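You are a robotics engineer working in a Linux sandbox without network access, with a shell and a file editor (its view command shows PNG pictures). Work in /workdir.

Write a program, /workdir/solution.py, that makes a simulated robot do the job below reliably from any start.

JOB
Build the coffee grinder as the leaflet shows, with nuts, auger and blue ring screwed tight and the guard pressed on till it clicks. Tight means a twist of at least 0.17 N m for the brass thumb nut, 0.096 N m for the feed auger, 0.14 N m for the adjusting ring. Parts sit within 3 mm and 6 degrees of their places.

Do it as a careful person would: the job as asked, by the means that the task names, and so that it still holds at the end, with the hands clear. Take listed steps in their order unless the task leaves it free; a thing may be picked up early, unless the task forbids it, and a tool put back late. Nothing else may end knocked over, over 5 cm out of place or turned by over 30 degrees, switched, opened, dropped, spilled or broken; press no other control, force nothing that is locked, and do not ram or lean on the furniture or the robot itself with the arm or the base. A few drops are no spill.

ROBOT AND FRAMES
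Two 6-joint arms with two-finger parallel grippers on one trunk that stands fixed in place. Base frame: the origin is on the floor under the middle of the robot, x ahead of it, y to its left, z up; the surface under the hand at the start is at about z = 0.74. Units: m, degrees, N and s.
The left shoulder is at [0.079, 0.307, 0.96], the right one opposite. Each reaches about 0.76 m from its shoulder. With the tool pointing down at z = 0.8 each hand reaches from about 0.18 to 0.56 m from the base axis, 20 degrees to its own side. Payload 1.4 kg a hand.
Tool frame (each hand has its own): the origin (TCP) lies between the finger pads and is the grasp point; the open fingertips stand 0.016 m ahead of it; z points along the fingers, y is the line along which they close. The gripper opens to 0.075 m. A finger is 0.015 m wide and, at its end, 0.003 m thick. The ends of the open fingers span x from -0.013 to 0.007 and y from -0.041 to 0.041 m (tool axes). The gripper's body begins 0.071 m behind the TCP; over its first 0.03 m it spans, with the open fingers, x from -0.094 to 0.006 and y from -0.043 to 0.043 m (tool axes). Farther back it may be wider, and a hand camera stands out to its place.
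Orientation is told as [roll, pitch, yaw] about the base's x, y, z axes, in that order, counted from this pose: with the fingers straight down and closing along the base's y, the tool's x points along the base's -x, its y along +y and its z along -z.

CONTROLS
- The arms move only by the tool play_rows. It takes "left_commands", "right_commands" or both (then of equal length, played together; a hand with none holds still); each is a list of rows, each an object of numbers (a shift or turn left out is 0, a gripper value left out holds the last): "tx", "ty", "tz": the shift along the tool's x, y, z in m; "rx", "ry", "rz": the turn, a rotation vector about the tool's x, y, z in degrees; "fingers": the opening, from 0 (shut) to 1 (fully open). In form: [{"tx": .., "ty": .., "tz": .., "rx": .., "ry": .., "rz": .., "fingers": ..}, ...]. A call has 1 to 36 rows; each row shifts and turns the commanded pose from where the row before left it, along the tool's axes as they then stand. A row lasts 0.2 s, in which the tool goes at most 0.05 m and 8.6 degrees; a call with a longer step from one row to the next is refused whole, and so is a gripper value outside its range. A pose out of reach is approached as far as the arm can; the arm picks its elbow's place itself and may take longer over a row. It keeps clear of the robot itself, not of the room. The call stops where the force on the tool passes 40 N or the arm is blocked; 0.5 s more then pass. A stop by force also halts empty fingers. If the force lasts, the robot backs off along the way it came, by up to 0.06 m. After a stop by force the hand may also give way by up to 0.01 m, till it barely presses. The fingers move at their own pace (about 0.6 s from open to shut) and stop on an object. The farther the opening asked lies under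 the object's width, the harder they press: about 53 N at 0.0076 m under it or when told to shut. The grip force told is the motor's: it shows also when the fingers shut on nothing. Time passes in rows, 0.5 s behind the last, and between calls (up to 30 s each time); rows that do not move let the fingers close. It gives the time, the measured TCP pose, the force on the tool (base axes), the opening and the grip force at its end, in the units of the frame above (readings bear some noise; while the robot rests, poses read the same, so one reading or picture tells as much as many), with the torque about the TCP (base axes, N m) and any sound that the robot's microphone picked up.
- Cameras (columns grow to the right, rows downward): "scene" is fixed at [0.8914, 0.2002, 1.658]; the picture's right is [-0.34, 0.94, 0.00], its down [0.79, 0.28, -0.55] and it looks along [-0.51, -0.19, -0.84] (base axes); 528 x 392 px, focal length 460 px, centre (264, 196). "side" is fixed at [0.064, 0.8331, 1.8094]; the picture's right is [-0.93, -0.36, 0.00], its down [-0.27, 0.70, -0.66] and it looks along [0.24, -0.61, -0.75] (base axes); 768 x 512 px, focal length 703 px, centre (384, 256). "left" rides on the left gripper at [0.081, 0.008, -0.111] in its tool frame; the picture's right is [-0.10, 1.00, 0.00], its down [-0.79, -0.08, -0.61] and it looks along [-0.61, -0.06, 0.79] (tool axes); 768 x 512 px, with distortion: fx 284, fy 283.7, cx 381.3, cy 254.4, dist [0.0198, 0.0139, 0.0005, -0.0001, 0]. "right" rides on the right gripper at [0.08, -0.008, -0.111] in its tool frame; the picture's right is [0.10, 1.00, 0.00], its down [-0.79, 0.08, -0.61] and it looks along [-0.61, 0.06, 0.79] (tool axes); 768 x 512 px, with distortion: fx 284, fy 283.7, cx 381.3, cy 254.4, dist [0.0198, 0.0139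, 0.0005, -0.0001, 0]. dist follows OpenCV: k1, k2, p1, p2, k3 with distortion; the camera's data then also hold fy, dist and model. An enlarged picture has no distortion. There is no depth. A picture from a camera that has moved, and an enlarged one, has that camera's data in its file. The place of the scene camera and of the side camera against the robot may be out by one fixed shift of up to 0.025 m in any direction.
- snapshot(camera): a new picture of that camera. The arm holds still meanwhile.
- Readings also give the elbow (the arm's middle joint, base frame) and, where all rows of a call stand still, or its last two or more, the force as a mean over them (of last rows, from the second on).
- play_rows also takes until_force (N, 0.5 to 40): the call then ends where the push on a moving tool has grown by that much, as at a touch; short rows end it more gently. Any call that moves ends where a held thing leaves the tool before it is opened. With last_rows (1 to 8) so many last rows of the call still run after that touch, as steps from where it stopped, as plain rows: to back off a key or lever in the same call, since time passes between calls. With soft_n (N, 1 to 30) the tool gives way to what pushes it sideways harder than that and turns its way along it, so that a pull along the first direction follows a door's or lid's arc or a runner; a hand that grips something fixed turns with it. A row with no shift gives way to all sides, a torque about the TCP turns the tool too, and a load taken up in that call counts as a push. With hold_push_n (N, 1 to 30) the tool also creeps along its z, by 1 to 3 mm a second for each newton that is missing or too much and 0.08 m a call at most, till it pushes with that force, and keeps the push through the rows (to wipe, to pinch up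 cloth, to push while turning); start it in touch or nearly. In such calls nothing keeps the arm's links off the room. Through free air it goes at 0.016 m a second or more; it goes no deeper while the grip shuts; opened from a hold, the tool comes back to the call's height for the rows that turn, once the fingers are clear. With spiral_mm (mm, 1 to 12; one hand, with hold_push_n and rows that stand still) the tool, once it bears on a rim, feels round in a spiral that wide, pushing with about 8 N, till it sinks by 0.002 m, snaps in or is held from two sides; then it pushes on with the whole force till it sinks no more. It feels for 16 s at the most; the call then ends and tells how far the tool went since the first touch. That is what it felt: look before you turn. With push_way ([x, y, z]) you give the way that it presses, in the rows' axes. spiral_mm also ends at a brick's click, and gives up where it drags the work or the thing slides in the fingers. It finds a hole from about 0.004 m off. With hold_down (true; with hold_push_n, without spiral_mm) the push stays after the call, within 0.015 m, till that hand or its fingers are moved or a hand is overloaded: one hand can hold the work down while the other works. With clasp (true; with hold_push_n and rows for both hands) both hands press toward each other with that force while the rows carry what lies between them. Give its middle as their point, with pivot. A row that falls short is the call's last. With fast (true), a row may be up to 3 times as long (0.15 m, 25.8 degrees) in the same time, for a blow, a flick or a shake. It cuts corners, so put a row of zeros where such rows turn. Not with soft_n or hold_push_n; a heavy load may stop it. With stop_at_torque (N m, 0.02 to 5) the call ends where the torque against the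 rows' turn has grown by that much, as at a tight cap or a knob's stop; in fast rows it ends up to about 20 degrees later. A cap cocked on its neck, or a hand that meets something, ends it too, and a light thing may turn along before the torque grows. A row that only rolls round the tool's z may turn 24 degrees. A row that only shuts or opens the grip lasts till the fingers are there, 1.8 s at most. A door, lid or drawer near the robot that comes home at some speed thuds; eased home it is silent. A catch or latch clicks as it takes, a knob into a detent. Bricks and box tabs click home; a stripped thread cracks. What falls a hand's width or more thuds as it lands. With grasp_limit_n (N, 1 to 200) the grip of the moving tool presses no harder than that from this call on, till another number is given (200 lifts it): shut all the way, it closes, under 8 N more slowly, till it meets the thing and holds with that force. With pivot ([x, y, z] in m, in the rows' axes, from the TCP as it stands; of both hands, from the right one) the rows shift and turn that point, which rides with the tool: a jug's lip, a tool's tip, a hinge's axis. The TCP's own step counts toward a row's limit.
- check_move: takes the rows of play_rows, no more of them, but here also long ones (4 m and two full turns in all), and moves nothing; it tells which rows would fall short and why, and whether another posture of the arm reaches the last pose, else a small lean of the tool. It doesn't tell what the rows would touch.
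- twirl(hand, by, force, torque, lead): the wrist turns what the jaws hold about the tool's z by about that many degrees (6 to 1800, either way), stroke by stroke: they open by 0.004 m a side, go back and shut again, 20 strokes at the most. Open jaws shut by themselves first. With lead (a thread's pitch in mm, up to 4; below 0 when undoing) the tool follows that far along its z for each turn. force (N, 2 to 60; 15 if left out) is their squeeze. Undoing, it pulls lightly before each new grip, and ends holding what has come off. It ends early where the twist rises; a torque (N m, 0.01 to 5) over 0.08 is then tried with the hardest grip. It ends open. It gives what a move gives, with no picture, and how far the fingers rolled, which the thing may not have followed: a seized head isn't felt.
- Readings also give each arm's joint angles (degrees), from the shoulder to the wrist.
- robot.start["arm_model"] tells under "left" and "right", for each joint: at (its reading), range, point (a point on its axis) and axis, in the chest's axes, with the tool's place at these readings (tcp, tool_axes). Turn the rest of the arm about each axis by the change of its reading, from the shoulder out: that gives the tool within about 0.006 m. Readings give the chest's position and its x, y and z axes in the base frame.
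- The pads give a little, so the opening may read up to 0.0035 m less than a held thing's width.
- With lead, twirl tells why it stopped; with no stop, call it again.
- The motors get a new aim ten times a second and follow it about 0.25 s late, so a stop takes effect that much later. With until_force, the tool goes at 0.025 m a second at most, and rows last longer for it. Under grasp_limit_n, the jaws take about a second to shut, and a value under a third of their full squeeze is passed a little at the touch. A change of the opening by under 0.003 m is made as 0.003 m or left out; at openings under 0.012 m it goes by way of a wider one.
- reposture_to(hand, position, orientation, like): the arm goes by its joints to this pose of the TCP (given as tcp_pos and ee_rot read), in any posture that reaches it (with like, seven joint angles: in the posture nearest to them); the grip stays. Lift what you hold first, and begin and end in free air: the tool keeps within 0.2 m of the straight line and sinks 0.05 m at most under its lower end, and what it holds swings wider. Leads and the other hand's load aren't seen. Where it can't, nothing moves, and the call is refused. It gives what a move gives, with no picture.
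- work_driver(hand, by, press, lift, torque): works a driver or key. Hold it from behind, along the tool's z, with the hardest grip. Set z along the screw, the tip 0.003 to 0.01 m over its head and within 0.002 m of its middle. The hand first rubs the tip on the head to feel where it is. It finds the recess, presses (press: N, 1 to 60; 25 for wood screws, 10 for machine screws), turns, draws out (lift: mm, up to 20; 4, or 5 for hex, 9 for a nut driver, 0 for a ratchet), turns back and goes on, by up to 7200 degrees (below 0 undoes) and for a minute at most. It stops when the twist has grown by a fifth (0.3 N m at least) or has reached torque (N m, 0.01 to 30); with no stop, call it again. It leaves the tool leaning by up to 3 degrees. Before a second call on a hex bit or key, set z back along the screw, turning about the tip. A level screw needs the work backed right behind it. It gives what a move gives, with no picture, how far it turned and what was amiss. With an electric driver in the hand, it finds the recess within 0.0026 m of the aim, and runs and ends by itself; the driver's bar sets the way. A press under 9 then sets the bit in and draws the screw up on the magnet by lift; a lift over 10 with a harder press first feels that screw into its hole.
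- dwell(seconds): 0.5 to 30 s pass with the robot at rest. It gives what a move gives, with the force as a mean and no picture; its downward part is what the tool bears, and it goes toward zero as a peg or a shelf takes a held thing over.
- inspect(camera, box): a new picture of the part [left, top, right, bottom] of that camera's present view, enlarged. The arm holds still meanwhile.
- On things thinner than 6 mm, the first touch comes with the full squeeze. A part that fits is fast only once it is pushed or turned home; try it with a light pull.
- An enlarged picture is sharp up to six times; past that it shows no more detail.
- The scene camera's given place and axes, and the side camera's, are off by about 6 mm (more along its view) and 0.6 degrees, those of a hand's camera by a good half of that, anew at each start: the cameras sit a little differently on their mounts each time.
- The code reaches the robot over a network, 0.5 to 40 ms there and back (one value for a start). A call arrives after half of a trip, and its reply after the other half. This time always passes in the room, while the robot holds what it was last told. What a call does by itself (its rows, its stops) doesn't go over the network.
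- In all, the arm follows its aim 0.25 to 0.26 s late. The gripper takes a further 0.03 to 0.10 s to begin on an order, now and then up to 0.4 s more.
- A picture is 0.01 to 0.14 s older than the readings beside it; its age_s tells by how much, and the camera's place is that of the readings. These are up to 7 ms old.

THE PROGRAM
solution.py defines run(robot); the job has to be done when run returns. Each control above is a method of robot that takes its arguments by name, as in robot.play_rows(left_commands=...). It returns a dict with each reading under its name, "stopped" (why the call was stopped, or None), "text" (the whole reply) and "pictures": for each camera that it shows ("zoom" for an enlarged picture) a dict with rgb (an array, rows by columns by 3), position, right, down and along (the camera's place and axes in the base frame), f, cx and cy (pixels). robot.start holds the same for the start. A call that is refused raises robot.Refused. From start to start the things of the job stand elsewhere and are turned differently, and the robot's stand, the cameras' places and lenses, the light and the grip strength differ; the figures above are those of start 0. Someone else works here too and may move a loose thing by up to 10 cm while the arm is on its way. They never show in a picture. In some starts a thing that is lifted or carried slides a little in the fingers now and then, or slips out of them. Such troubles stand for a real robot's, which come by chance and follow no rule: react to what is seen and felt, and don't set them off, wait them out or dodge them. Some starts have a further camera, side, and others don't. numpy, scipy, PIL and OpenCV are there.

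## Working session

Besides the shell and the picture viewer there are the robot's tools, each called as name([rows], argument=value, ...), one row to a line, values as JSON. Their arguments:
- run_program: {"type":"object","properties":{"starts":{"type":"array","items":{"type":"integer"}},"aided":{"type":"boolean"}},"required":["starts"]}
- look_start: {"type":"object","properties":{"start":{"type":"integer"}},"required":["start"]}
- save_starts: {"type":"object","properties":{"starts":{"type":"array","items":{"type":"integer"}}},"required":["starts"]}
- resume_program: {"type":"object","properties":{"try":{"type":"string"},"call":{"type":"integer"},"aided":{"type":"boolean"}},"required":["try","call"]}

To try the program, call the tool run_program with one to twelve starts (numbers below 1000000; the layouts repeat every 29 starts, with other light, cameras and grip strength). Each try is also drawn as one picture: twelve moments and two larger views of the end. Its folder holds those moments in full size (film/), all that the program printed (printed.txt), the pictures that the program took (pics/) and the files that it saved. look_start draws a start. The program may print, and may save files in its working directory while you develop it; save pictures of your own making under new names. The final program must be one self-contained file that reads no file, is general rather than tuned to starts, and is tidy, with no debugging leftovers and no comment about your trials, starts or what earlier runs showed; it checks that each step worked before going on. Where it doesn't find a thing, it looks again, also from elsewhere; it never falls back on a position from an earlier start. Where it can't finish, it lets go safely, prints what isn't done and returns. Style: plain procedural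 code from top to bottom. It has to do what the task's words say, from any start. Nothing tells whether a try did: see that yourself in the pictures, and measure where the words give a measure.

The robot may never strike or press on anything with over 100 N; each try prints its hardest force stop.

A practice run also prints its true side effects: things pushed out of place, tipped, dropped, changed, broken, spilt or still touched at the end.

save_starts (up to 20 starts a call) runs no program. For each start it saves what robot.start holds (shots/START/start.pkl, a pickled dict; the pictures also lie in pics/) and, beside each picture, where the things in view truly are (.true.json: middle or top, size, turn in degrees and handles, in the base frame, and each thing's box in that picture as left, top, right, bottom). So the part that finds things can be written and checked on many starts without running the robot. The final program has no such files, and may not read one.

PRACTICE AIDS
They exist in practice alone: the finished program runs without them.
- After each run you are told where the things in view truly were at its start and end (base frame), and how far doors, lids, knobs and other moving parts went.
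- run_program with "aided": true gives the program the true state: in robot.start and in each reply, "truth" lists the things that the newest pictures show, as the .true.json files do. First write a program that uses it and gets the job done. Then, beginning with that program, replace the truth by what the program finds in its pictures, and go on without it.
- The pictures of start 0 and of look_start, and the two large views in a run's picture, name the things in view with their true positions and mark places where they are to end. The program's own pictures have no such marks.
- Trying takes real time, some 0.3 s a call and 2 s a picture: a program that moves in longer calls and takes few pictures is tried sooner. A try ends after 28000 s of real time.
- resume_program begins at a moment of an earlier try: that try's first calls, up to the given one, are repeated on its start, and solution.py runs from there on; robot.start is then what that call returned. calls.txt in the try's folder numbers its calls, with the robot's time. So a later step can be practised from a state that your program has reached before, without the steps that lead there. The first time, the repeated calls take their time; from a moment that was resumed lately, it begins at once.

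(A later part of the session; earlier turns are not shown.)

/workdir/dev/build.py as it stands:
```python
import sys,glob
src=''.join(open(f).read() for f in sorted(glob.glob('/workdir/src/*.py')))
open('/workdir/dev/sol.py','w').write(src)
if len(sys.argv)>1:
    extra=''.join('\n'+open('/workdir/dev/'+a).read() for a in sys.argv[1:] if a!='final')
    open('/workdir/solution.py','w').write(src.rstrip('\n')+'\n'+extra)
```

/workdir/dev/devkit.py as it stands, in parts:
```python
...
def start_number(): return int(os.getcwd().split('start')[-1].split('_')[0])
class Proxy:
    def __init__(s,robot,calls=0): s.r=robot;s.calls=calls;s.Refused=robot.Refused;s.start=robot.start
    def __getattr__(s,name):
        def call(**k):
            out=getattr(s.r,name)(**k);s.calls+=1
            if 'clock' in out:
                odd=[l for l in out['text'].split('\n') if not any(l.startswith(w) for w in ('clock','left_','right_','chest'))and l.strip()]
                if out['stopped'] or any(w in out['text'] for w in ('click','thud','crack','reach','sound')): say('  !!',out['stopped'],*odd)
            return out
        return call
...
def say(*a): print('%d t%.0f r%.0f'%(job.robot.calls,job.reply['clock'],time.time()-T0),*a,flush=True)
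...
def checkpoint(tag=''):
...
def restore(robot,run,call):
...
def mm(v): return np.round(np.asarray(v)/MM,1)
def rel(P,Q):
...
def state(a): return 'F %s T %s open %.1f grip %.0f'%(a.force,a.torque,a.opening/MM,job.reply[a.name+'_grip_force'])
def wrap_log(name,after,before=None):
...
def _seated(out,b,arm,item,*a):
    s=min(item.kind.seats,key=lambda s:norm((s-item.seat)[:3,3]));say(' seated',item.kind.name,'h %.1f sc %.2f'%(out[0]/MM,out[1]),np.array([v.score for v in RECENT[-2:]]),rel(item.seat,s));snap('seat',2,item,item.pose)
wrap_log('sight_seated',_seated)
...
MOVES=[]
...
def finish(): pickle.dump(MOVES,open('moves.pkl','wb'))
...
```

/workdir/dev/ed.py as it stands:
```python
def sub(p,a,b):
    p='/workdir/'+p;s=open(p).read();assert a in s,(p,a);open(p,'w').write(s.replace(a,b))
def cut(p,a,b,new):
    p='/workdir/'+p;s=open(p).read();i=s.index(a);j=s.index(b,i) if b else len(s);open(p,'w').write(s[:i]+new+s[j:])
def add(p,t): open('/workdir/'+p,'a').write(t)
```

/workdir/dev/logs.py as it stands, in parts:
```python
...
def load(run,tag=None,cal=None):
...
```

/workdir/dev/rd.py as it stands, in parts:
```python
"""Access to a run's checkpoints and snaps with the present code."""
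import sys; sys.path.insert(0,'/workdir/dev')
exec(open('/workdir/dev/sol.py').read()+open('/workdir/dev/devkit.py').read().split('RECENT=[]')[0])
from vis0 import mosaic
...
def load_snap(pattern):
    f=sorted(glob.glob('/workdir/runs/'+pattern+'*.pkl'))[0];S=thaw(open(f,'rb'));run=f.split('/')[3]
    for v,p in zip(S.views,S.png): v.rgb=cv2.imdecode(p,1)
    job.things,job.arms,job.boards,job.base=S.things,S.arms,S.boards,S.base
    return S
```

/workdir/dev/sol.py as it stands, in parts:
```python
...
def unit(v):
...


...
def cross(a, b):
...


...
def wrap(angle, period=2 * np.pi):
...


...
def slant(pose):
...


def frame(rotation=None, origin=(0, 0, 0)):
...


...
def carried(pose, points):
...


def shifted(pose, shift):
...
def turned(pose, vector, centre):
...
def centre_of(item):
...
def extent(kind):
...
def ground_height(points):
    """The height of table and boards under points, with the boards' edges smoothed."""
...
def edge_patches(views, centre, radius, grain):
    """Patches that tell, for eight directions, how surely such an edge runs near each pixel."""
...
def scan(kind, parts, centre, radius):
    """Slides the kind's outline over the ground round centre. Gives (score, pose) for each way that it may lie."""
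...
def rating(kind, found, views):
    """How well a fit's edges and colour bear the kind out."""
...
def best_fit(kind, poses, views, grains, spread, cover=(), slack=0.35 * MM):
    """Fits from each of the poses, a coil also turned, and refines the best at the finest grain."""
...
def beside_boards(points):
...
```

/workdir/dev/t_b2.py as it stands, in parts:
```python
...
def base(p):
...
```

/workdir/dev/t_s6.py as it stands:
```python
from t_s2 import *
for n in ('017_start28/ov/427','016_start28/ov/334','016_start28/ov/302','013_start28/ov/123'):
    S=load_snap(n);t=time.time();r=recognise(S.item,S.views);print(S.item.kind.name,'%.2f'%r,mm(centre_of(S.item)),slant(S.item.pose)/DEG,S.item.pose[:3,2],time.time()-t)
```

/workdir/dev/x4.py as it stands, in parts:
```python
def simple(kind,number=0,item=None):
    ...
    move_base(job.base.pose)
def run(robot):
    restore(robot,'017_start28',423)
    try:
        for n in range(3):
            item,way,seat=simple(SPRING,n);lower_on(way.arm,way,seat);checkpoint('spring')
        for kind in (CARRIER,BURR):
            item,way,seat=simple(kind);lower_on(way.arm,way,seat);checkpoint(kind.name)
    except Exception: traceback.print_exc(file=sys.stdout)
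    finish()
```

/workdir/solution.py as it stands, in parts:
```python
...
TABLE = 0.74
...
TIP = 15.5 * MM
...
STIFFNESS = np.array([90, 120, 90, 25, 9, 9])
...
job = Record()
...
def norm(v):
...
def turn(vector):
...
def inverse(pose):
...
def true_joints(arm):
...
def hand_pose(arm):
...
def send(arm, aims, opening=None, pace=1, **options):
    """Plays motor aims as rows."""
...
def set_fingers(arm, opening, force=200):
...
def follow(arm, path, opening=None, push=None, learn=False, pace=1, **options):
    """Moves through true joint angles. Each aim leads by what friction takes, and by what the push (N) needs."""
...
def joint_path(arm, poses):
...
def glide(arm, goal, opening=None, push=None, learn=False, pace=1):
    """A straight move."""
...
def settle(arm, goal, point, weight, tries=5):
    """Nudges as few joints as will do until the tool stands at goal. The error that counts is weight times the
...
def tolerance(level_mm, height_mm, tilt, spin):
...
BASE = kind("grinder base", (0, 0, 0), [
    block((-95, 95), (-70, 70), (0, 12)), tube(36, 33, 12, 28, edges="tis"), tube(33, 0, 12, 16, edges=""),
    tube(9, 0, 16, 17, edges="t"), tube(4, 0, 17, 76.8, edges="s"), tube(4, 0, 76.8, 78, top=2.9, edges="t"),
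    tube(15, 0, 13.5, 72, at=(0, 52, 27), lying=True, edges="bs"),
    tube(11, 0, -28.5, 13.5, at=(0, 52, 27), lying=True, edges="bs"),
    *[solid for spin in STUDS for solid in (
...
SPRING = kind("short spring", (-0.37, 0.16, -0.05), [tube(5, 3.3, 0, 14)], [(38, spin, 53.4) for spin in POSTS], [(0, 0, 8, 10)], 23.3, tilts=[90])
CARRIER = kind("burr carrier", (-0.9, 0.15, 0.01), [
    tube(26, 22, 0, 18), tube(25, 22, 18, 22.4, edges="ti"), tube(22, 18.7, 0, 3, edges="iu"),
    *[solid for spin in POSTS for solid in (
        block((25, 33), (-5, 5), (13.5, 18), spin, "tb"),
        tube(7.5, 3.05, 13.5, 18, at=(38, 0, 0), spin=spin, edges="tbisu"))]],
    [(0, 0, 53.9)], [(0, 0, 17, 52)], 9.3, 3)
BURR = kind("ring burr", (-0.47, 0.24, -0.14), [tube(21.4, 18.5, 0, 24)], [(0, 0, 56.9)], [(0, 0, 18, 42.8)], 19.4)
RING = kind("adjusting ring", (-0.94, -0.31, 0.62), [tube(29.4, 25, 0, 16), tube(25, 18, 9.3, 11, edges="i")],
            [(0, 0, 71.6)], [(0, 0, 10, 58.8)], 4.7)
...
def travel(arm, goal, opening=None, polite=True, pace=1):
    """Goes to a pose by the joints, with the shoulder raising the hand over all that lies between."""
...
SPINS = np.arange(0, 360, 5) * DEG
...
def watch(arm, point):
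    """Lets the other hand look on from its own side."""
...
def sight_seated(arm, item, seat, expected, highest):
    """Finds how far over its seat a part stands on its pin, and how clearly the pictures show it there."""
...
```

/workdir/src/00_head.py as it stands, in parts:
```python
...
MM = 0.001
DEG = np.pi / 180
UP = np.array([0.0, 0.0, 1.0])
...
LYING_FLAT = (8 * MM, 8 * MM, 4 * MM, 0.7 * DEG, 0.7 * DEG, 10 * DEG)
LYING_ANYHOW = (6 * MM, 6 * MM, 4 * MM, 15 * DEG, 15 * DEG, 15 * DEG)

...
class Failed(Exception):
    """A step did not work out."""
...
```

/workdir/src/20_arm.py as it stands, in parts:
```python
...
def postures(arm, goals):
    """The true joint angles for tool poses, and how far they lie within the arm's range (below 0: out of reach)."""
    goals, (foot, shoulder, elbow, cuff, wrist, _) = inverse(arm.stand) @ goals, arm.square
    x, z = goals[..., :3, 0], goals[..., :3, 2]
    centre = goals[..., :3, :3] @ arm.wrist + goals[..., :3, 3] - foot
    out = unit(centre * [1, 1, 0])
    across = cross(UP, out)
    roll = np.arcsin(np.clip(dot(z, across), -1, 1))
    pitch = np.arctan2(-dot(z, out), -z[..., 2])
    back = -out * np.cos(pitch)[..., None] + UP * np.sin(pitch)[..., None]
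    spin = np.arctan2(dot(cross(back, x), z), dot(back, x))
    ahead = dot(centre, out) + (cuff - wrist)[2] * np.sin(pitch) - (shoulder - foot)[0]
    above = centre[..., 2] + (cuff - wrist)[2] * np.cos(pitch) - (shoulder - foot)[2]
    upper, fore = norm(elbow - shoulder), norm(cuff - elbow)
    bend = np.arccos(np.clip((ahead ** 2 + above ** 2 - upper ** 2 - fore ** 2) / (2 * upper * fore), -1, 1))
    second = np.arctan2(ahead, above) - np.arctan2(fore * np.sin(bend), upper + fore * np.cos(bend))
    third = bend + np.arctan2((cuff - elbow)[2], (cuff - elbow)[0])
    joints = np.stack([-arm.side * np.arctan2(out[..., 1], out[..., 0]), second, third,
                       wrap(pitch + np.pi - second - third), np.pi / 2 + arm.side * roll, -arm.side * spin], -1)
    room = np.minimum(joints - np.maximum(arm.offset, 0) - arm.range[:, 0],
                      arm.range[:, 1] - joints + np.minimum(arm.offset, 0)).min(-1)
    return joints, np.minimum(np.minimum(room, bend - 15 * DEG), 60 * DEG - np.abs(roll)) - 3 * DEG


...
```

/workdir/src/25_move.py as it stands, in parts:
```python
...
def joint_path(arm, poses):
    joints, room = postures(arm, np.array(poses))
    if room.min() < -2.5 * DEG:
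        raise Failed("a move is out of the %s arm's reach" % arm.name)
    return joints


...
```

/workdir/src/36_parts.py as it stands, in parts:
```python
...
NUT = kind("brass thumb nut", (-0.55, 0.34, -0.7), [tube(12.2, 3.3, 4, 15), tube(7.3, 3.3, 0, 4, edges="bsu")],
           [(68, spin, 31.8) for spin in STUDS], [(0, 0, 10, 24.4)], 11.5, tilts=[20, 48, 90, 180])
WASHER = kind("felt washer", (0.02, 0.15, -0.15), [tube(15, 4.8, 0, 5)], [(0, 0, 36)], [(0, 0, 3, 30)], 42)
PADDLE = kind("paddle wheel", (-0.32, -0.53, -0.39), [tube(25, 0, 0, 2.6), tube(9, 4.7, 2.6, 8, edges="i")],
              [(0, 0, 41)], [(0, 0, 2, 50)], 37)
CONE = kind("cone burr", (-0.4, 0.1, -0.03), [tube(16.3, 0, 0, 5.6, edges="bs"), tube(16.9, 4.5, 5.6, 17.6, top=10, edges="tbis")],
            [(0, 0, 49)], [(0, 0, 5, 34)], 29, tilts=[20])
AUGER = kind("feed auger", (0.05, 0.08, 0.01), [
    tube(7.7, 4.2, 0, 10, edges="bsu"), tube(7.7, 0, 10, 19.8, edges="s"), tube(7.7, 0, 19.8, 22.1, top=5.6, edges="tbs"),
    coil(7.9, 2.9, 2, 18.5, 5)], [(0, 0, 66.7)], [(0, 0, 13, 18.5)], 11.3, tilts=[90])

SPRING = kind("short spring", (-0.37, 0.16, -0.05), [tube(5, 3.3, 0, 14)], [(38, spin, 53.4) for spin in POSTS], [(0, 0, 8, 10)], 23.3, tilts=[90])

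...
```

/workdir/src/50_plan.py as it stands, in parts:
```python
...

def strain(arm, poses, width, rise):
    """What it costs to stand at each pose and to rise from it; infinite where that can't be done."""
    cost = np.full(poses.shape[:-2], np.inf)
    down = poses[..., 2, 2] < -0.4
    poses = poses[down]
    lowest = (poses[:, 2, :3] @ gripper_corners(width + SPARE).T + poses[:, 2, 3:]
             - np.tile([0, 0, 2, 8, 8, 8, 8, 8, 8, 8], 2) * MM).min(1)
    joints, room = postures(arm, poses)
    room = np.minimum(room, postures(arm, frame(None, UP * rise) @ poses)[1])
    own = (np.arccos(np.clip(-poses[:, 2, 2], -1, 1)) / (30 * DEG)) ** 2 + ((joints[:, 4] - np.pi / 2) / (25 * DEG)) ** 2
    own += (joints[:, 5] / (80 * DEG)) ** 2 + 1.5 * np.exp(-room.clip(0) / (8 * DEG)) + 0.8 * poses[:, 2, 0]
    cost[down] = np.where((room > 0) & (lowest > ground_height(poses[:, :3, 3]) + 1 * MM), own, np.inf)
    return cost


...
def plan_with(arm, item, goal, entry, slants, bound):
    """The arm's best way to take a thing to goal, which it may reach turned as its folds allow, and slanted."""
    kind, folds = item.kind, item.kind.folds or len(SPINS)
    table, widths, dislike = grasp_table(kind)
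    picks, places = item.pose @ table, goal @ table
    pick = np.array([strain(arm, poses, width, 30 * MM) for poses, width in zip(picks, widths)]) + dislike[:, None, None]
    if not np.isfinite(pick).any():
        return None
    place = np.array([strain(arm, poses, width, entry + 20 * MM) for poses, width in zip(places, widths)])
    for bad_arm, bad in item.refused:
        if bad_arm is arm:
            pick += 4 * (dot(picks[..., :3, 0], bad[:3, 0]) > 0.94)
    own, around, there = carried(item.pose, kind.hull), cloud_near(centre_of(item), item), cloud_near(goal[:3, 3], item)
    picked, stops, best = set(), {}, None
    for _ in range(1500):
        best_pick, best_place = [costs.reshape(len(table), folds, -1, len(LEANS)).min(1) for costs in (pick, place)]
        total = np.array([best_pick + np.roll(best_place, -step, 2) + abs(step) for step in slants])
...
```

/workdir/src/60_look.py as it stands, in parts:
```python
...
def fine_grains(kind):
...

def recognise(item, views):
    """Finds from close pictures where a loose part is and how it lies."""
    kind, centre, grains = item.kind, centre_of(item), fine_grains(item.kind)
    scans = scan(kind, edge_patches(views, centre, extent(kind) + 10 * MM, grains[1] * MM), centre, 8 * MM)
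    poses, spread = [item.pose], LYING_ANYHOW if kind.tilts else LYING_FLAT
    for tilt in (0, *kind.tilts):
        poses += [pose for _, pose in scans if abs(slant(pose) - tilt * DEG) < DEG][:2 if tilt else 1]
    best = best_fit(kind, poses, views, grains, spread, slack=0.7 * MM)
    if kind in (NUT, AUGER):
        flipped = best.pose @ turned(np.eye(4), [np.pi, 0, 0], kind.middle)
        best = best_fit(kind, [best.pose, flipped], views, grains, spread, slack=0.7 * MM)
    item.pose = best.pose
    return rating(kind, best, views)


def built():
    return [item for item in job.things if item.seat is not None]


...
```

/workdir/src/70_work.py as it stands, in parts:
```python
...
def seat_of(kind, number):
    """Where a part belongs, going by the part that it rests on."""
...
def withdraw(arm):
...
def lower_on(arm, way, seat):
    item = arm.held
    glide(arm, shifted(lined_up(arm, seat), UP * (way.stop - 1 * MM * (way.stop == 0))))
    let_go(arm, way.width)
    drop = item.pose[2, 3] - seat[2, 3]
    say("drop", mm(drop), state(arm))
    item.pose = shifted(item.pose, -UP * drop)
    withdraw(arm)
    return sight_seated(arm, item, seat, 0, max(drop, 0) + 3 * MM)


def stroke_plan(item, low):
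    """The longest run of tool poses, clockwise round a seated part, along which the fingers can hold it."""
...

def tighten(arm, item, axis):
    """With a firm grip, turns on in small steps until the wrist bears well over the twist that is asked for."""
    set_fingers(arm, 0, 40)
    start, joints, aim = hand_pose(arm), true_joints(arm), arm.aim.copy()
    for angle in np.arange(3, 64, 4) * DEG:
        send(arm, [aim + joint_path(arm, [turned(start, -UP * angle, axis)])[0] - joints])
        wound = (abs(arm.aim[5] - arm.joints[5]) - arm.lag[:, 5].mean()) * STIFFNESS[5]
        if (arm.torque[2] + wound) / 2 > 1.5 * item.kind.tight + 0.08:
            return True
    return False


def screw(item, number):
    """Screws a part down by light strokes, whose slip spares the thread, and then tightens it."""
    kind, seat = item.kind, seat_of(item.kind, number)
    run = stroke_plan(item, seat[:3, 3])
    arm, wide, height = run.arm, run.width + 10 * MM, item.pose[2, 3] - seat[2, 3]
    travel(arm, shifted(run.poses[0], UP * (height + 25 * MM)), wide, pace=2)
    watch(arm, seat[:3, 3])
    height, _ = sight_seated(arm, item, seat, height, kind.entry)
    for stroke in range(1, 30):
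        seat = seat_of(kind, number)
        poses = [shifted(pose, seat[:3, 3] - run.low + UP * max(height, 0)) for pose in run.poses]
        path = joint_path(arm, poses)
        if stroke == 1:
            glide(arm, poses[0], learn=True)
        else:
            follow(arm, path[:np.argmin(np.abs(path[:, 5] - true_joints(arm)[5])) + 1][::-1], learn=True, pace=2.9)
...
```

```bash
cd /workdir && cat > /tmp/e.py <<'EOF'
import sys; sys.path.insert(0,'/workdir/dev')
from ed import *
sub('src/20_arm.py','''    return joints, np.minimum(np.minimum(room, bend - 15 * DEG), 60 * DEG - np.abs(roll)) - 3 * DEG''',
'''    slack = (upper + fore - 4 * MM - np.hypot(ahead, above)) / 0.15
    return joints, np.minimum(np.minimum(room, slack), 60 * DEG - np.abs(roll)) - 3 * DEG''')
sub('src/20_arm.py','''(2 * upper * fore), -1, 1))''','''(2 * upper * fore), -1, 0.985))''')
sub('src/25_move.py','''    if room.min() < -2.5 * DEG:
        raise Failed("a move is out of the %s arm's reach" % arm.name)
    return joints''','''    if room.min() < -5 * DEG:
        raise Failed("a move is out of the %s arm's reach" % arm.name)
    return np.clip(joints, *(arm.range + [1.5 * DEG, -1.5 * DEG]).T + arm.offset)''')
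sub('src/50_plan.py','def strain(arm, poses, width, rise):','def strain(arm, poses, width, rise, margin=0.0):')
sub('src/50_plan.py','''    room = np.minimum(room, postures(arm, frame(None, UP * rise) @ poses)[1])
''','''    room = np.minimum(room, postures(arm, frame(None, UP * rise) @ poses)[1]) - margin
    lowest -= ground_height(poses[:, :3, 3])
''')
sub('src/50_plan.py','''    cost[down] = np.where((room > 0) & (lowest > ground_height(poses[:, :3, 3]) + 1 * MM), own, np.inf)''',
'''    cost[down] = np.where((room > 0) & (lowest > 0.5 * MM), own + np.exp(-lowest.clip(0) / (2 * MM)), np.inf)''')
sub('src/50_plan.py','strain(arm, poses, width, entry + 20 * MM)','strain(arm, poses, width, entry + 20 * MM, 3 * DEG)')
sub('src/36_parts.py','[(0, 0, 8, 10)], 23.3','[(0, 0, 10, 10)], 23.3')
cut('src/60_look.py','def recognise','def built','''def rest_height(kind, pose):
    """How far a part's lowest point lies over the ground, or over its pegs."""
    points = carried(pose, kind.hull)
    height = np.min(points[:, 2] - ground_height(points))
    return height - 7 * MM * (kind in (WASHER, PADDLE, CONE) and height > 3.5 * MM)


def righted(kind, pose):
    """The nearest pose in which a part stands or lies on flat ground."""
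    pose = turned(pose, -unit(cross(UP, pose[:3, 2])) * wrap(slant(pose), np.pi / 2), carried(pose, kind.middle))
    return shifted(pose, -UP * rest_height(kind, pose))


def recognise(item, views):
    """Finds from close pictures where a loose part is and how it lies."""
    kind, centre, grains = item.kind, centre_of(item), fine_grains(item.kind)
    scans = scan(kind, edge_patches(views, centre, extent(kind) + 10 * MM, grains[1] * MM), centre, 8 * MM)
    poses = [item.pose]
    for tilt in (0, *kind.tilts):
        poses += [pose for _, pose in scans if abs(slant(pose) - tilt * DEG) < DEG][:2 if tilt else 1]
    best = best_fit(kind, poses, views, grains, LYING_ANYHOW, slack=0.7 * MM)
    if kind in (NUT, AUGER):
        flipped = best.pose @ turned(np.eye(4), [np.pi, 0, 0], kind.middle)
        best = best_fit(kind, [best.pose, flipped], views, grains, LYING_ANYHOW, slack=0.7 * MM)
    flat = best_fit(kind, [righted(kind, best.pose)], views, grains, RESTING, slack=0.7 * MM)
    on_edge = abs(beside_boards(carried(best.pose, kind.middle))) < kind.radius + 2 * MM
    if flat.score > best.score * (0.93 if on_edge else 0.75):
        best = flat
    item.pose = best.pose
    return rating(kind, best, views)


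''')
sub('src/00_head.py','LYING_ANYHOW =','RESTING = (6 * MM, 6 * MM, 1 * MM, 0.4 * DEG, 0.4 * DEG, 15 * DEG)\nLYING_ANYHOW =')
sub('dev/rd.py',"v.rgb=cv2.imdecode(p,1)","v.rgb=cv2.imdecode(p,1);vars(v).pop('open',0)")
EOF
python3 /tmp/e.py && python3 dev/build.py && cd dev && python3 t_s6.py; ls ../runs/*/ov/*study*.pkl | wc -l; cat t_s2.py | head -8
```

```text
short spring 0.43 [ 476.1 -316.2  746.5] 0.12372123475591383 [-0.0018 -0.0013  1.    ] 0.8136672973632812
feed auger 0.51 [298.6 538.6 748.5] 90.4251704818278 [-0.1464  0.9892 -0.0074] 6.109125852584839
cone burr 0.40 [337.1 392.6 764.9] 0.0773961470767801 [-0.0004 -0.0013  1.    ] 1.1418490409851074
brass thumb nut 0.46 [ 561.9 -297.6  753.6] 1.2028261045125201 [0.0207 0.0036 0.9998] 1.2107117176055908
11
from t_s import *
def crop(v,c,r,groups,size=460):
    im=(255*(v.rgb/255.)**0.7).astype(np.uint8)
    p=pixels_of(v,c);h=v.f*r/((c-v.pose[:3,3])@v.pose[:3,2]);s=size/2/h
    M=np.array([[s,0,size/2-s*p[0]],[0,s,size/2-s*p[1]]]);im=cv2.warpAffine(im,M,(size,size),flags=cv2.INTER_CUBIC)
    for solids,cover,col in groups:
        P,w=outline(solids,v.pose[:3,3],1.0*MM,cover)
        for q in pixels_of(v,P)@M[:,:2].T+M[:,2]: cv2.circle(im,tuple(np.int32(np.clip(q,-5000,5000)*16)),18,col,-1,cv2.LINE_AA,4)
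```

```bash
cd /workdir && cat dev/vis0.py | head -34; cat dev/t_d2.py | head -14; python3 -c "
import json;d=json.load(open('shots/28/pics/000_side.true.json'));print(type(d),(d if isinstance(d,list) else list(d.items()))[:3])" | cut -c1-900
```

```text
import numpy as np, cv2, pickle, json, glob
from scipy.spatial.transform import Rotation as Rot
from scipy.ndimage import map_coordinates
np.set_printoptions(precision=4,suppress=True,linewidth=170)
def camR(pic): return Rot.from_matrix(np.stack([pic['right'],pic['down'],pic['along']],1)).as_matrix()
def pcam(pic,X):
    x=X[...,0]/X[...,2]; y=X[...,1]/X[...,2]
    if 'dist' in pic and pic.get('dist') is not None:
        k1,k2,p1,p2,k3=pic['dist']; r=x*x+y*y; g=1+r*(k1+r*(k2+r*k3))
        x,y=x*g+2*p1*x*y+p2*(r+2*x*x),y*g+p1*(r+2*y*y)+2*p2*x*y
    return np.stack([pic['cx']+pic['f']*x,pic['cy']+pic.get('fy',pic['f'])*y],-1)
def project(pic,P,pose=None):
    c,R=pose if pose is not None else (pic['position'],camR(pic))
    return pcam(pic,(np.asarray(P)-c)@R)
def rays(pic,uv):
    uv=np.asarray(uv,float)
    K=np.array([[pic['f'],0,pic['cx']],[0,pic.get('fy',pic['f']),pic['cy']],[0,0,1]])
    n=cv2.undistortPoints(uv.reshape(-1,1,2),K,np.array(pic.get('dist',np.zeros(5)),float)).reshape(-1,2)
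    return np.c_[n,np.ones(len(n))]
def truth(s):
    seen={}
    for f in glob.glob(f'/workdir/shots/{s}/pics/*.true.json'):
        for t in json.load(open(f))['things']: seen[(t['name'],tuple(t['centre']))]=t
    return list(seen.values())
def Rz(d): return Rot.from_euler('z',d,degrees=True).as_matrix()
def pics(run): return [e for e in pickle.load(open(f'/workdir/runs/{run}/log.pkl','rb'))['log'] if e['kind']=='pic']
def mosaic(ims,n,name,scale=1):
    ims=[i if i.ndim==3 else np.dstack([i]*3) for i in ims]
    h=max(i.shape[0] for i in ims); w=max(i.shape[1] for i in ims)
    ims=[np.pad(i,((0,h-i.shape[0]),(0,w-i.shape[1]),(0,0))) for i in ims]
    while len(ims)%n: ims.append(np.zeros_like(ims[0]))
    m=np.vstack([np.hstack(ims[i:i+n]) for i in range(0,len(ims),n)])
    if scale!=1: m=cv2.resize(m,None,fx=scale,fy=scale,interpolation=cv2.INTER_AREA if scale<1 else cv2.INTER_CUBIC)
    cv2.imwrite('/workdir/pics/'+name+'.png',m[:,:,::-1])
from surveys import *
K={k.name:k for k in [BASE]+LEAFLET}
def true_pose(t):
    k=K[t['name']];R=turn(UP*t['yaw']*DEG);p=np.array(t['centre'])-UP*t['size'][2]/2
    if k is CHAMBER: p+=R@[0,.0045,0]
    if k is CARRIER: p-=R@[0,.0095,0]
    return frame(R,p)
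def find_base0(V):
    c=np.mean([b.pose[:3,3] for b in job.boards],0);out=[]
    for dx in (-0.03,0.05,0.13):
        cc=c+[dx,0,0];out+=scan(BASE,edge_patches(views_on(V,cc,0.06,4),cc,0.17,3*MM),cc,0.045)[:3]
    out.sort(key=lambda p:-p[0])
    F=[fit(BASE.solids,p,views_on(V,p[:3,3],0.06,6),0.13,(3,2,1),LYING_FLAT) for sc,p in out[:4]]
    print('base scan',[round(float(o[0]),2) for o in out],'fit',[round(f.score,2) for f in F],(F[0].pose[:3,3]-c)/MM)
<class 'dict'> [('time_s', 0.0), ('things', [{'name': 'grinder base', 'centre': [0.494, 0.11, 0.779], 'size': [0.19, 0.14, 0.078], 'yaw': -99.0, 'tilt': 0, 'foot_top_z': [0.74, 0.818], 'box': [352, 219, 485, 316]}, {'name': 'drive gear', 'centre': [0.351, 0.269, 0.757], 'size': [0.061, 0.061, 0.019], 'yaw': -30.0, 'tilt': 0, 'foot_top_z': [0.748, 0.767], 'box': [383, 178, 414, 200]}, {'name': 'grinding chamber', 'centre': [0.521, 0.34, 0.772], 'size': [0.158, 0.099, 0.049], 'yaw': -90.0, 'tilt': 0, 'foot_top_z': [0.748, 0.797], 'box': [467, 169, 519, 224]}, {'name': 'felt washer', 'centre': [0.431, 0.28, 0.757], 'size': [0.03, 0.03, 0.005], 'yaw': -90.0, 'tilt': 0, 'foot_top_z': [0.755, 0.76], 'box': [428, 192, 444, 203]}, {'name': 'paddle wheel', 'centre': [0.421, 0.36, 0.759], 'size': [0.05, 0.05, 0.008], 'yaw': -90.0, 'tilt': 0, 'foot_top_z': [0.755, 0.763], 'box': [439, 167, 464, 184
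```

```bash
cd /workdir && cat > /tmp/e.py <<'EOF'
import sys; sys.path.insert(0,'/workdir/dev')
from ed import *
sub('src/70_work.py','''    say("drop", mm(drop), state(arm))\n''','')
cut('src/70_work.py','def screw',None,'''def rewind(arm, path):
    follow(arm, path[:np.argmin(np.abs(path[:, 5] - true_joints(arm)[5])) + 1][::-1], learn=True, pace=2.9)


def screw(item, number):
    """Screws a part down by light strokes, whose slip spares the thread, and then tightens it."""
    kind, seat = item.kind, seat_of(item.kind, number)
    run = stroke_plan(item, seat[:3, 3])
    arm, wide, height = run.arm, run.width + 10 * MM, item.pose[2, 3] - seat[2, 3]
    travel(arm, shifted(run.poses[0], UP * (height + 25 * MM)), wide, pace=2)
    watch(arm, seat[:3, 3])
    height, _ = sight_seated(arm, item, seat, height, kind.entry)
    met, binds = False, 0
    for stroke in range(1, 36):
        seat = seat_of(kind, number)
        poses = [shifted(pose, seat[:3, 3] - run.low + UP * max(height, 0)) for pose in run.poses]
        path = joint_path(arm, poses)
        if stroke == 1:
            glide(arm, poses[0], learn=True)
        settle(arm, poses[0], UP * TIP, tolerance(2.2 - 0.7 * met, 1.6, 5, 10), 2)
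        if met and height < 2.2 * MM + binds * 0.3 * MM and tighten(arm, item, seat[:3, 3], wide):
            withdraw(arm)
            return sight_seated(arm, item, seat, 0, 3 * MM)
        binds += met
        set_fingers(arm, 0, kind.stroke_grip)
        met = follow(arm, path, push=-UP * 2, pace=2, stop_at_torque=0.07)
        set_fingers(arm, wide)
        rewind(arm, path)
        height -= kind.pitch * len(poses) / len(SPINS)
        if met or stroke % 4 == 0:
            height, _ = sight_seated(arm, item, seat, max(height, 0), max(height, 0) + 3 * MM)
        if binds > 4:
            break
    raise Failed("the %s doesn't screw down" % kind.name)
''')
cut('src/70_work.py','def tighten','def rewind','''def tighten(arm, item, axis, wide):
    """With a firm grip, turns on in small steps until the wrist bears well over the twist that is asked for."""
    set_fingers(arm, 0, 40)
    start, joints, aim, tight = hand_pose(arm), true_joints(arm), arm.aim.copy(), False
    for angle in np.arange(3, 64, 4) * DEG:
        send(arm, [aim + joint_path(arm, [turned(start, -UP * angle, axis)])[0] - joints])
        wound = (abs(arm.aim[5] - arm.joints[5]) - arm.lag[:, 5].mean()) * STIFFNESS[5]
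        tight = (arm.torque[2] + wound) / 2 > 1.5 * item.kind.tight + 0.08
        if tight:
            break
    follow(arm, [true_joints(arm)])
    set_fingers(arm, wide)
    if not tight:
        glide(arm, start)
    return tight


''')
sub('dev/devkit.py',"            if 'clock' in out:","            if out.get('truth'): TRUE[:]=out['truth']\n            if 'clock' in out:")
sub('dev/devkit.py',"class Proxy:","TRUE=[]\nclass Proxy:")
sub('dev/devkit.py',"rel(item.seat,s));snap","rel(item.seat,s),true_rel(item));snap")
add('dev/devkit.py','''
def true_rel(item,pose=None):
    B=[t for t in TRUE if t['name']==BASE.name];T=[t for t in TRUE if t['name']==item.kind.name]
    if not B or not T: return ''
    b=frame(turn(UP*B[0]['yaw']*DEG),[*B[0]['centre'][:2],TABLE]);own=carried(inverse(job.base.pose),carried(item.pose if pose is None else pose,item.kind.middle))
    t=min(T,key=lambda t:norm(carried(inverse(b),t['centre'])-own));c=carried(inverse(b),t['centre'])
    return '| TRUE %s z %.0f-%.0f tilt %s yaw %.0f'%(mm(c[:2]),*(np.array(t['foot_top_z'])-TABLE)/MM,t['tilt'],wrap((t['yaw']-B[0]['yaw'])*DEG)/DEG)
def _follow(out,b,arm,path,*a,**k):
    if 'stop_at_torque' in k: say('  stroke',out,state(arm),'%.0f'%((arm.joints[5]-b)/DEG))
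wrap_log('follow',_follow,lambda arm,*a,**k:arm.joints[5])
wrap_log('tighten',lambda out,b,arm,*a:say('  tighten',out,'steps',[(round((m[3]-m[4])[5]/DEG,1),float(m[6][2])) for m in MOVES[b+1:-2]]),lambda *a:len(MOVES))
wrap_log('let_go',lambda out,b,arm,*a:say('  let go at z %.1f'%((out.pose[2,3]-job.base.pose[2,3])/MM),b),lambda arm,*a:state(arm))
''')
cut('dev/x4.py','def run(robot)',None,'''def run(robot):
    restore(robot,'017_start28',423)
    try:
        for n in range(3):
            item,way,seat=simple(SPRING,n);lower_on(way.arm,way,seat);checkpoint('spring')
        for kind in (CARRIER,BURR,RING):
            item,way,seat=simple(kind);lower_on(way.arm,way,seat);checkpoint(kind.name)
    except Exception: traceback.print_exc(file=sys.stdout)
    finish()
''')
EOF
python3 /tmp/e.py && python3 dev/build.py devkit.py x4.py && python3 -c "import ast;ast.parse(open('solution.py').read())"
```

```text
(no output)
```

resume_program(try="017_start28", call=423, aided=true)

```text
start 28: the program ran to its end; ended at 1067 s after 240 calls; force stops 0; side effects: none; picture: runs/019_start28/film.png
truly, at the start (base frame, m): grinder base middle [0.494, 0.11, 0.779], turned -99.0 degrees; drive gear middle [0.351, 0.269, 0.757], turned -30.0 degrees; grinding chamber middle [0.521, 0.34, 0.772], turned -90.0 degrees; felt washer middle [0.431, 0.28, 0.757], turned -90.0 degrees; paddle wheel middle [0.421, 0.36, 0.759], turned -90.0 degrees; cone burr middle [0.341, 0.39, 0.764], turned -90.0 degrees; short spring middle [0.475, -0.322, 0.747], turned -139.0 degrees; short spring middle [0.355, -0.135, 0.755], turned 15.0 degrees; short spring middle [0.371, -0.308, 0.755], turned 73.0 degrees; burr carrier middle [0.521, -0.062, 0.759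], turned -168.0 degrees; ring burr middle [0.493, 0.474, 0.76], turned 13.0 degrees; hopper gasket middle [0.416, -0.19, 0.753], turned -90.0 degrees; brass thumb nut middle [0.298, -0.033, 0.751], turned 61.0 degrees; brass thumb nut middle [0.563, -0.303, 0.755], turned -81.0 degrees; feed auger middle [0.304, 0.533, 0.749], turned -171.0 degrees; adjusting ring middle [0.416, -0.049, 0.756], turned 26.0 degrees
truly, at the end (base frame, m): grinder base middle [0.494, 0.11, 0.779], turned -99.0 degrees; grinding chamber middle [0.489, 0.112, 0.793], turned -99.0 degrees; paddle wheel middle [0.494, 0.11, 0.785], turned -114.0 degrees; cone burr middle [0.494, 0.11, 0.798], turned -136.0 degrees; short spring middle [0.498, 0.062, 0.757], turned 116.0 degrees; short spring middle [0.469, 0.081, 0.801], turned 62.0 degrees; short spring middle [0.495, 0.151, 0.777], turned 2.0 degrees; burr carrier middle [0.487, 0.103, 0.804], turned 141.0 degrees; ring burr middle [0.494, 0.111, 0.807], turned -47.0 degrees; hopper gasket middle [0.417, -0.19, 0.753], turned -90.0 degrees; brass thumb nut middle [0.298, -0.033, 0.751], turned 62.0 degrees; brass thumb nut middle [0.483, 0.043, 0.779], turned -55.0 degrees; feed auger middle [0.494, 0.11, 0.818], turned 45.0 degrees; adjusting ring middle [0.494, 0.113, 0.822], turned 50.0 degrees; finger guard middle [0.517, -0.22, 0.76], turned -90.0 degrees; grinder leaflet middle [0.77, 0.093, 0.873], turned -96.0 degrees
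change [-0.6 -0.1  1.3] [-0.26  0.86  0.16] base [-3.4 -1.2 -0.7] tilt 0.2 spin 0.7
594 t963 r384   settle 8 moves from [ 4.   4.6 -0.7] to 2.3 [ 1.  -0.9  0.6] [-1.92 -0.82 15.21]
595 t964 r388   sink 11.4 went [ -1.1   0.5 -10. ] F [-1.7  0.8  0.1] T [ 0.03  0.01 -0.02] open 41.8 grip 18
598 t968 r403   let go at z 69.1 F [0.9 0.1 0.9] T [-0.04  0.07 -0.06] open 41.8 grip 18
602 t970 r411  seated ring burr h 0.2 sc 0.37 [0.53 0.51] [-0.7  0.7 -0.4] tilt 1.1 spin 120.2 | TRUE [-2.  -0.3] z 52-82 tilt 6 yaw 52
602 t970 r414 CHECKPOINT ring burr
607 t985 r431 study adjusting ring 0.63 moved [ 2.3  2.8 -1.7] at [415.1 -42.7 754.4] tilt 1
607 t985 r431 plan adjusting ring l c1.9 [l14 r0 y-3]->[l14 r0 y0] stop 0 w59 g[ 3.  0. 20.]
613 t996 r443   settle 2 moves from [ 1.5 -0.1  0.6] to 1.1 [0.9 0.7 3.2] [-0.66 -0.64  0.17]
617 t1001 r449   settle 3 moves from [ 0.6 -1.2  1.3] to 2.2 [-1.2  1.  -1.8] [-0.09 -0.24 -0.45]
618 t1002 r451   shut F [ 1.3 -1.7 -0.2] T [ 0.    0.   -0.01] open 58.7 grip 16
623 t1008 r465  held 0.42 views [0.55 0.56] grasp change [-4.  -0.1  1.8] [ 0.17 -4.3  -0.06] base [-1.7  0.5 -1.4] tilt 0.1 spin 0.0
631 t1023 r480   settle 8 moves from [ 1.5  0.  -1.6] to 1.8 [0.1 0.4 0.1] [1.23 3.21 0.34]
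634 t1026 r491   sink 11.9 went [-1.1  0.4 -6. ] F [-2.4  1.2  3.6] T [-0.08 -0.01  0.02] open 58.6 grip 17
636 t1029 r499   sink -7.0 went [ 2.  -0.9  4.8] F [ 2.1 -1.5 -0.9] T [0.04 0.02 0.03] open 58.6 grip 16
638 t1029 r505  held 0.64 views [0.56 0.56] grasp change [ 0.3  0.2 -1.6] [-0.58  5.4   0.2 ] base [ 0.1 -0.   1.3] tilt 0.1 spin 0.1
646 t1046 r524   settle 8 moves from [ 0.2 -0.1  1.2] to 1.4 [0.6 0.3 1.7] [-1.1  -1.69 -0.7 ]
649 t1049 r536   sink 10.3 went [-0.4  0.2 -4.1] F [-2.   0.6  3.8] T [-0.1   0.03 -0.01] open 58.6 grip 17
650 t1050 r539   sink -7.0 went [ 2.7 -1.3  7.9] F [ 3.4 -1.   0.4] T [ 0.01  0.05 -0.03] open 58.6 grip 17
652 t1050 r545  held 0.53 views [0.55 0.55] grasp change [-0.9  0.   0.8] [ 0.52 -0.77 -0.33] base [0.6 2.5 2.1] tilt 0.4 spin -0.1
653 t1058 r555   settle 1 moves from [0.2 1.2 0.2] to 0.7 [0.2 0.1 0.3] [-0.58 -0.97  1.23]
656 t1062 r568   sink 11.7 went [-2.2  1.  -8.2] F [-1.9  1.4  2.2] T [-0.03  0.06 -0.04] open 58.6 grip 17
659 t1065 r582   let go at z 73.3 F [1.9 0.  2.1] T [-0.01  0.06 -0.02] open 58.6 grip 16
663 t1067 r594  seated adjusting ring h 1.9 sc 0.45 [0.46 0.49] [-1.7  1.3  1.2] tilt 3.3 spin 120.2 | TRUE [-3.  -0.5] z 70-94 tilt 6 yaw 149
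663 t1067 r597 CHECKPOINT adjusting ring
```

```bash
cd /workdir && cut -c1-200 runs/019_start28/printed.txt | head -75; ls runs/019_start28/ov/*.jpg | xargs -n1 basename | tr '\n' ' '
```

```text
427 t715 r11 study short spring 0.47 moved [3.7 0.2 0.1] at [ 476.2 -316.4  747.2] tilt 0
427 t715 r12 plan short spring r c4.8 [l40 r0 y1]->[l40 r0 y0] stop 0 w10 g[ 6.  0. 18.]
432 t722 r20   settle 2 moves from [1.4 1.8 0.5] to 1.1 [ 0.5  0.4 -4.8] [-0.14  0.19  0.21]
436 t727 r34   settle 3 moves from [-0.6 -1.9 -4.2] to 4.8 [-2.5 -0.5 -4.1] [0.36 0.92 0.16]
437 t728 r37   shut F [-1.3 -0.1  2.6] T [ 0.01 -0.05  0.02] open 8.9 grip 28
443 t738 r59  held 0.40 views [0.55 0.62] grasp change [ 0.6 -0.3 -0.3] [-0.32 -1.98  0.59] base [-4.5 -1.6 -0.6] tilt 0.6 spin 0.8
451 t751 r97   settle 8 moves from [5.2 7.4 4.6] to 12.9 [6.9 6.2 4.6] [ 1.68 -3.9   1.25]
454 t754 r102   sink 7.4 went [-1.7 -2.3 -7.8] F [-2.7 -1.6  0.1] T [0.   0.03 0.01] open 8.9 grip 28
457 t757 r111   let go at z 54.5 F [-1.1 -0.5  3.9] T [0.   0.08 0.01] open 8.9 grip 28
461 t760 r119  seated short spring h -0.1 sc 0.10 [0.54 0.59] [-0.5  1.  -0.6] tilt 0.1 spin -0.4 | TRUE [46.8 11.5] z 10-23 tilt 90 yaw -145
461 t760 r121 CHECKPOINT spring
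465 t769 r130 study short spring 0.55 moved [ 3.8 -0.   0.2] at [ 373.3 -303.8  755.1] tilt 0
465 t769 r130 plan short spring r c4.8 [l40 r0 y1]->[l39 r0 y-1] stop 1 w10 g[ 6. -0. 16.]
470 t776 r136   settle 2 moves from [ 2.  -2.1 -0.2] to 1.3 [ 1.9  0.4 -0.6] [ 0.05  0.44 -0.04]
474 t781 r140   settle 3 moves from [ 4.9 -2.1  1.5] to 3.2 [5.5 0.2 0.7] [0.59 0.5  0.5 ]
475 t782 r141   shut F [ 0.1  0.1 -0.2] T [-0.02  0.04 -0.05] open 8.4 grip 39
481 t791 r156  held 0.41 views [0.48 0.59] grasp change [ 1.  -0.1 -0.4] [-0.28  1.66  0.55] base [ 0.4  2.  -0.7] tilt 0.4 spin -0.1
489 t804 r171   settle 8 moves from [ 2.6  1.3 -5.1] to 1.3 [ 0.  -0.3 -2.6] [ 0.63 -1.47 -0.32]
491 t806 r175   sink 14.6 went [  0.7   0.6 -13.5] F [-0.2 -0.6  0.8] T [0.02 0.   0.  ] open 8.3 grip 39
494 t810 r182   let go at z 54.3 F [ 0.3 -0.4  0.2] T [0.   0.   0.02] open 8.3 grip 38
498 t812 r188  seated short spring h -0.6 sc 0.14 [0.52 0.58] [-0.8  1.1 -1. ] tilt 0.5 spin -0.4 | TRUE [-40.7  -5.4] z 30-43 tilt 90 yaw 101
498 t812 r189 CHECKPOINT spring
502 t821 r196 study short spring 0.48 moved [ 2.6  2.7 -1.5] at [ 355.6 -129.4  754.8] tilt 0
502 t821 r196 plan short spring l c1.9 [l20 r0 y-1]->[l20 r0 y3] stop 0 w10 g[ 3.  0. 20.]
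506 t827 r200   settle 0 moves from [-0.9  0.6 -2.4] to 0.9 [-0.9  0.6 -2.4] [-0.13 -0.13 -0.16]
510 t832 r203   settle 3 moves from [-2.4  2.6 -3.8] to 4.2 [-1.3  1.4 -3.7] [-0.05 -0.18 -0.39]
511 t834 r205   shut F [-1.2  0.1 -0.7] T [-0.02  0.    0.01] open 8.6 grip 22
516 t840 r215  held 0.68 views [0.59 0.54] grasp change [-2.8 -0.1  0.2] [ 0.24  1.4  -0.22] base [ 1.4  1.5 -0.9] tilt 0.8 spin 0.6
524 t854 r230   settle 8 moves from [ 5.1 -3.5 -1.7] to 1.5 [ 0.9 -0.6  1.4] [  1.09  -0.56 -14.89]
525 t855 r232   sink 10.6 went [-0.4  0.2 -8.8] F [-0.2 -0.1  0.1] T [ 0.   -0.02 -0.02] open 8.6 grip 22
528 t858 r238   let go at z 54.7 F [-0.3  1.   3.9] T [0.01 0.02 0.  ] open 8.6 grip 22
532 t860 r244  seated short spring h 0.3 sc 0.61 [0.58 0.54] [-1.   0.5 -0.1] tilt 1.0 spin -0.4 | TRUE [ 31.6 -20.3] z 54-68 tilt 0 yaw 161
532 t860 r246 CHECKPOINT spring
537 t873 r255 study burr carrier 0.68 moved [ 1.6  2.  -2. ] at [517.  -46.9 756.7] tilt 1
537 t873 r256 plan burr carrier l c4.6 [l24 r0 y20]->[l24 r0 y-45] stop 0 w52 g[ 7.  0. 26.]
541 t882 r262   settle 0 moves from [-0.4 -0.2  3.3] to 0.7 [-0.4 -0.2  3.3] [-0.03 -0.08 -0.01]
545 t886 r265   settle 3 moves from [-0.9  0.1 -3. ] to 4.8 [-5.6  2.5 -3. ] [-0.39  1.82 -0.26]
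546 t888 r266   shut F [-2.5  1.7  0.1] T [ 0.01  0.01 -0.01] open 50.8 grip 16
551 t895 r278  held 0.42 views [0.55 0.54] grasp change [-5.1 -0.5  2.2] [-0.02 -3.11  0.2 ] base [ 0.1 -1.  -1.2] tilt 0.2 spin 0.1
559 t910 r300   settle 8 moves from [ 0.8  1.8 -5.1] to 1.9 [ 1.3 -0.3  3.3] [0.95 2.06 0.7 ]
561 t912 r307   sink 8.7 went [-0.2  0.1 -7.5] F [0.4 0.2 1.9] T [0.03 0.03 0.01] open 50.8 grip 16
564 t915 r319   let go at z 55.3 F [-1.4  0.7  0.8] T [-0.05 -0.04 -0.18] open 50.8 grip 17
568 t917 r327  seated burr carrier h -0.3 sc 0.43 [0.48 0.46] [-0.9  0.7 -0.7] tilt 1.6 spin 120.2 | TRUE [ 8.  -5.8] z 48-80 tilt 6 yaw -120
568 t917 r330 CHECKPOINT burr carrier
572 t930 r343 study ring burr 0.44 moved [-0.1  0.9  3.4] at [487.5 478.6 760.1] tilt 0
572 t930 r343 plan ring burr l c2.1 [l14 r0 y0]->[l14 r0 y0] stop 12 w43 g[ 5.  0. 26.]
577 t937 r349   settle 2 moves from [4.  0.7 1.6] to 3.6 [ 4.9  2.2 -1.5] [-0.06  0.8   0.13]
581 t942 r353   settle 3 moves from [6.4 2.1 3.9] to 3.0 [2.5 0.9 2.3] [ 0.01 -0.12 -0.33]
582 t943 r354   shut F [-1.3 -0.2  0.2] T [ 0.04 -0.02  0.  ] open 41.8 grip 18
586 t947 r365  held 0.61 views [0.54 0.52] grasp change [-0.6 -0.1  1.3] [-0.26  0.86  0.16] base [-3.4 -1.2 -0.7] tilt 0.2 spin 0.7
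594 t963 r384   settle 8 moves from [ 4.   4.6 -0.7] to 2.3 [ 1.  -0.9  0.6] [-1.92 -0.82 15.21]
595 t964 r388   sink 11.4 went [ -1.1   0.5 -10. ] F [-1.7  0.8  0.1] T [ 0.03  0.01 -0.02] open 41.8 grip 18
598 t968 r403   let go at z 69.1 F [0.9 0.1 0.9] T [-0.04  0.07 -0.06] open 41.8 grip 18
602 t970 r411  seated ring burr h 0.2 sc 0.37 [0.53 0.51] [-0.7  0.7 -0.4] tilt 1.1 spin 120.2 | TRUE [-2.  -0.3] z 52-82 tilt 6 yaw 52
602 t970 r414 CHECKPOINT ring burr
607 t985 r431 study adjusting ring 0.63 moved [ 2.3  2.8 -1.7] at [415.1 -42.7 754.4] tilt 1
607 t985 r431 plan adjusting ring l c1.9 [l14 r0 y-3]->[l14 r0 y0] stop 0 w59 g[ 3.  0. 20.]
613 t996 r443   settle 2 moves from [ 1.5 -0.1  0.6] to 1.1 [0.9 0.7 3.2] [-0.66 -0.64  0.17]
617 t1001 r449   settle 3 moves from [ 0.6 -1.2  1.3] to 2.2 [-1.2  1.  -1.8] [-0.09 -0.24 -0.45]
618 t1002 r451   shut F [ 1.3 -1.7 -0.2] T [ 0.    0.   -0.01] open 58.7 grip 16
623 t1008 r465  held 0.42 views [0.55 0.56] grasp change [-4.  -0.1  1.8] [ 0.17 -4.3  -0.06] base [-1.7  0.5 -1.4] tilt 0.1 spin 0.0
631 t1023 r480   settle 8 moves from [ 1.5  0.  -1.6] to 1.8 [0.1 0.4 0.1] [1.23 3.21 0.34]
634 t1026 r491   sink 11.9 went [-1.1  0.4 -6. ] F [-2.4  1.2  3.6] T [-0.08 -0.01  0.02] open 58.6 grip 17
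636 t1029 r499   sink -7.0 went [ 2.  -0.9  4.8] F [ 2.1 -1.5 -0.9] T [0.04 0.02 0.03] open 58.6 grip 16
638 t1029 r505  held 0.64 views [0.56 0.56] grasp change [ 0.3  0.2 -1.6] [-0.58  5.4   0.2 ] base [ 0.1 -0.   1.3] tilt 0.1 spin 0.1
646 t1046 r524   settle 8 moves from [ 0.2 -0.1  1.2] to 1.4 [0.6 0.3 1.7] [-1.1  -1.69 -0.7 ]
649 t1049 r536   sink 10.3 went [-0.4  0.2 -4.1] F [-2.   0.6  3.8] T [-0.1   0.03 -0.01] open 58.6 grip 17
650 t1050 r539   sink -7.0 went [ 2.7 -1.3  7.9] F [ 3.4 -1.   0.4] T [ 0.01  0.05 -0.03] open 58.6 grip 17
652 t1050 r545  held 0.53 views [0.55 0.55] grasp change [-0.9  0.   0.8] [ 0.52 -0.77 -0.33] base [0.6 2.5 2.1] tilt 0.4 spin -0.1
653 t1058 r555   settle 1 moves from [0.2 1.2 0.2] to 0.7 [0.2 0.1 0.3] [-0.58 -0.97  1.23]
656 t1062 r568   sink 11.7 went [-2.2  1.  -8.2] F [-1.9  1.4  2.2] T [-0.03  0.06 -0.04] open 58.6 grip 17
659 t1065 r582   let go at z 73.3 F [1.9 0.  2.1] T [-0.01  0.06 -0.02] open 58.6 grip 16
663 t1067 r594  seated adjusting ring h 1.9 sc 0.45 [0.46 0.49] [-1.7  1.3  1.2] tilt 3.3 spin 120.2 | TRUE [-3.  -0.5] z 70-94 tilt 6 yaw 149
663 t1067 r597 CHECKPOINT adjusting ring
427_study_rtspring.jpg 443_held_rtspring.jpg 461_seat_rtspring.jpg 465_study_rtspring.jpg 481_held_rtspring.jpg 498_seat_rtspring.jpg 502_study_rtspring.jpg 516_held_rtspring.jpg 532_seat_rtspring.jpg 537_study_rcarrier.jpg 551_held_rcarrier.jpg 568_seat_rcarrier.jpg 572_study_ringburr.jpg 586_held_ringburr.jpg 602_seat_ringburr.jpg 607_study_tingring.jpg 623_held_tingring.jpg 638_held_tingring.jpg 652_held_tingring.jpg 663_seat_tingring.jpg 
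```

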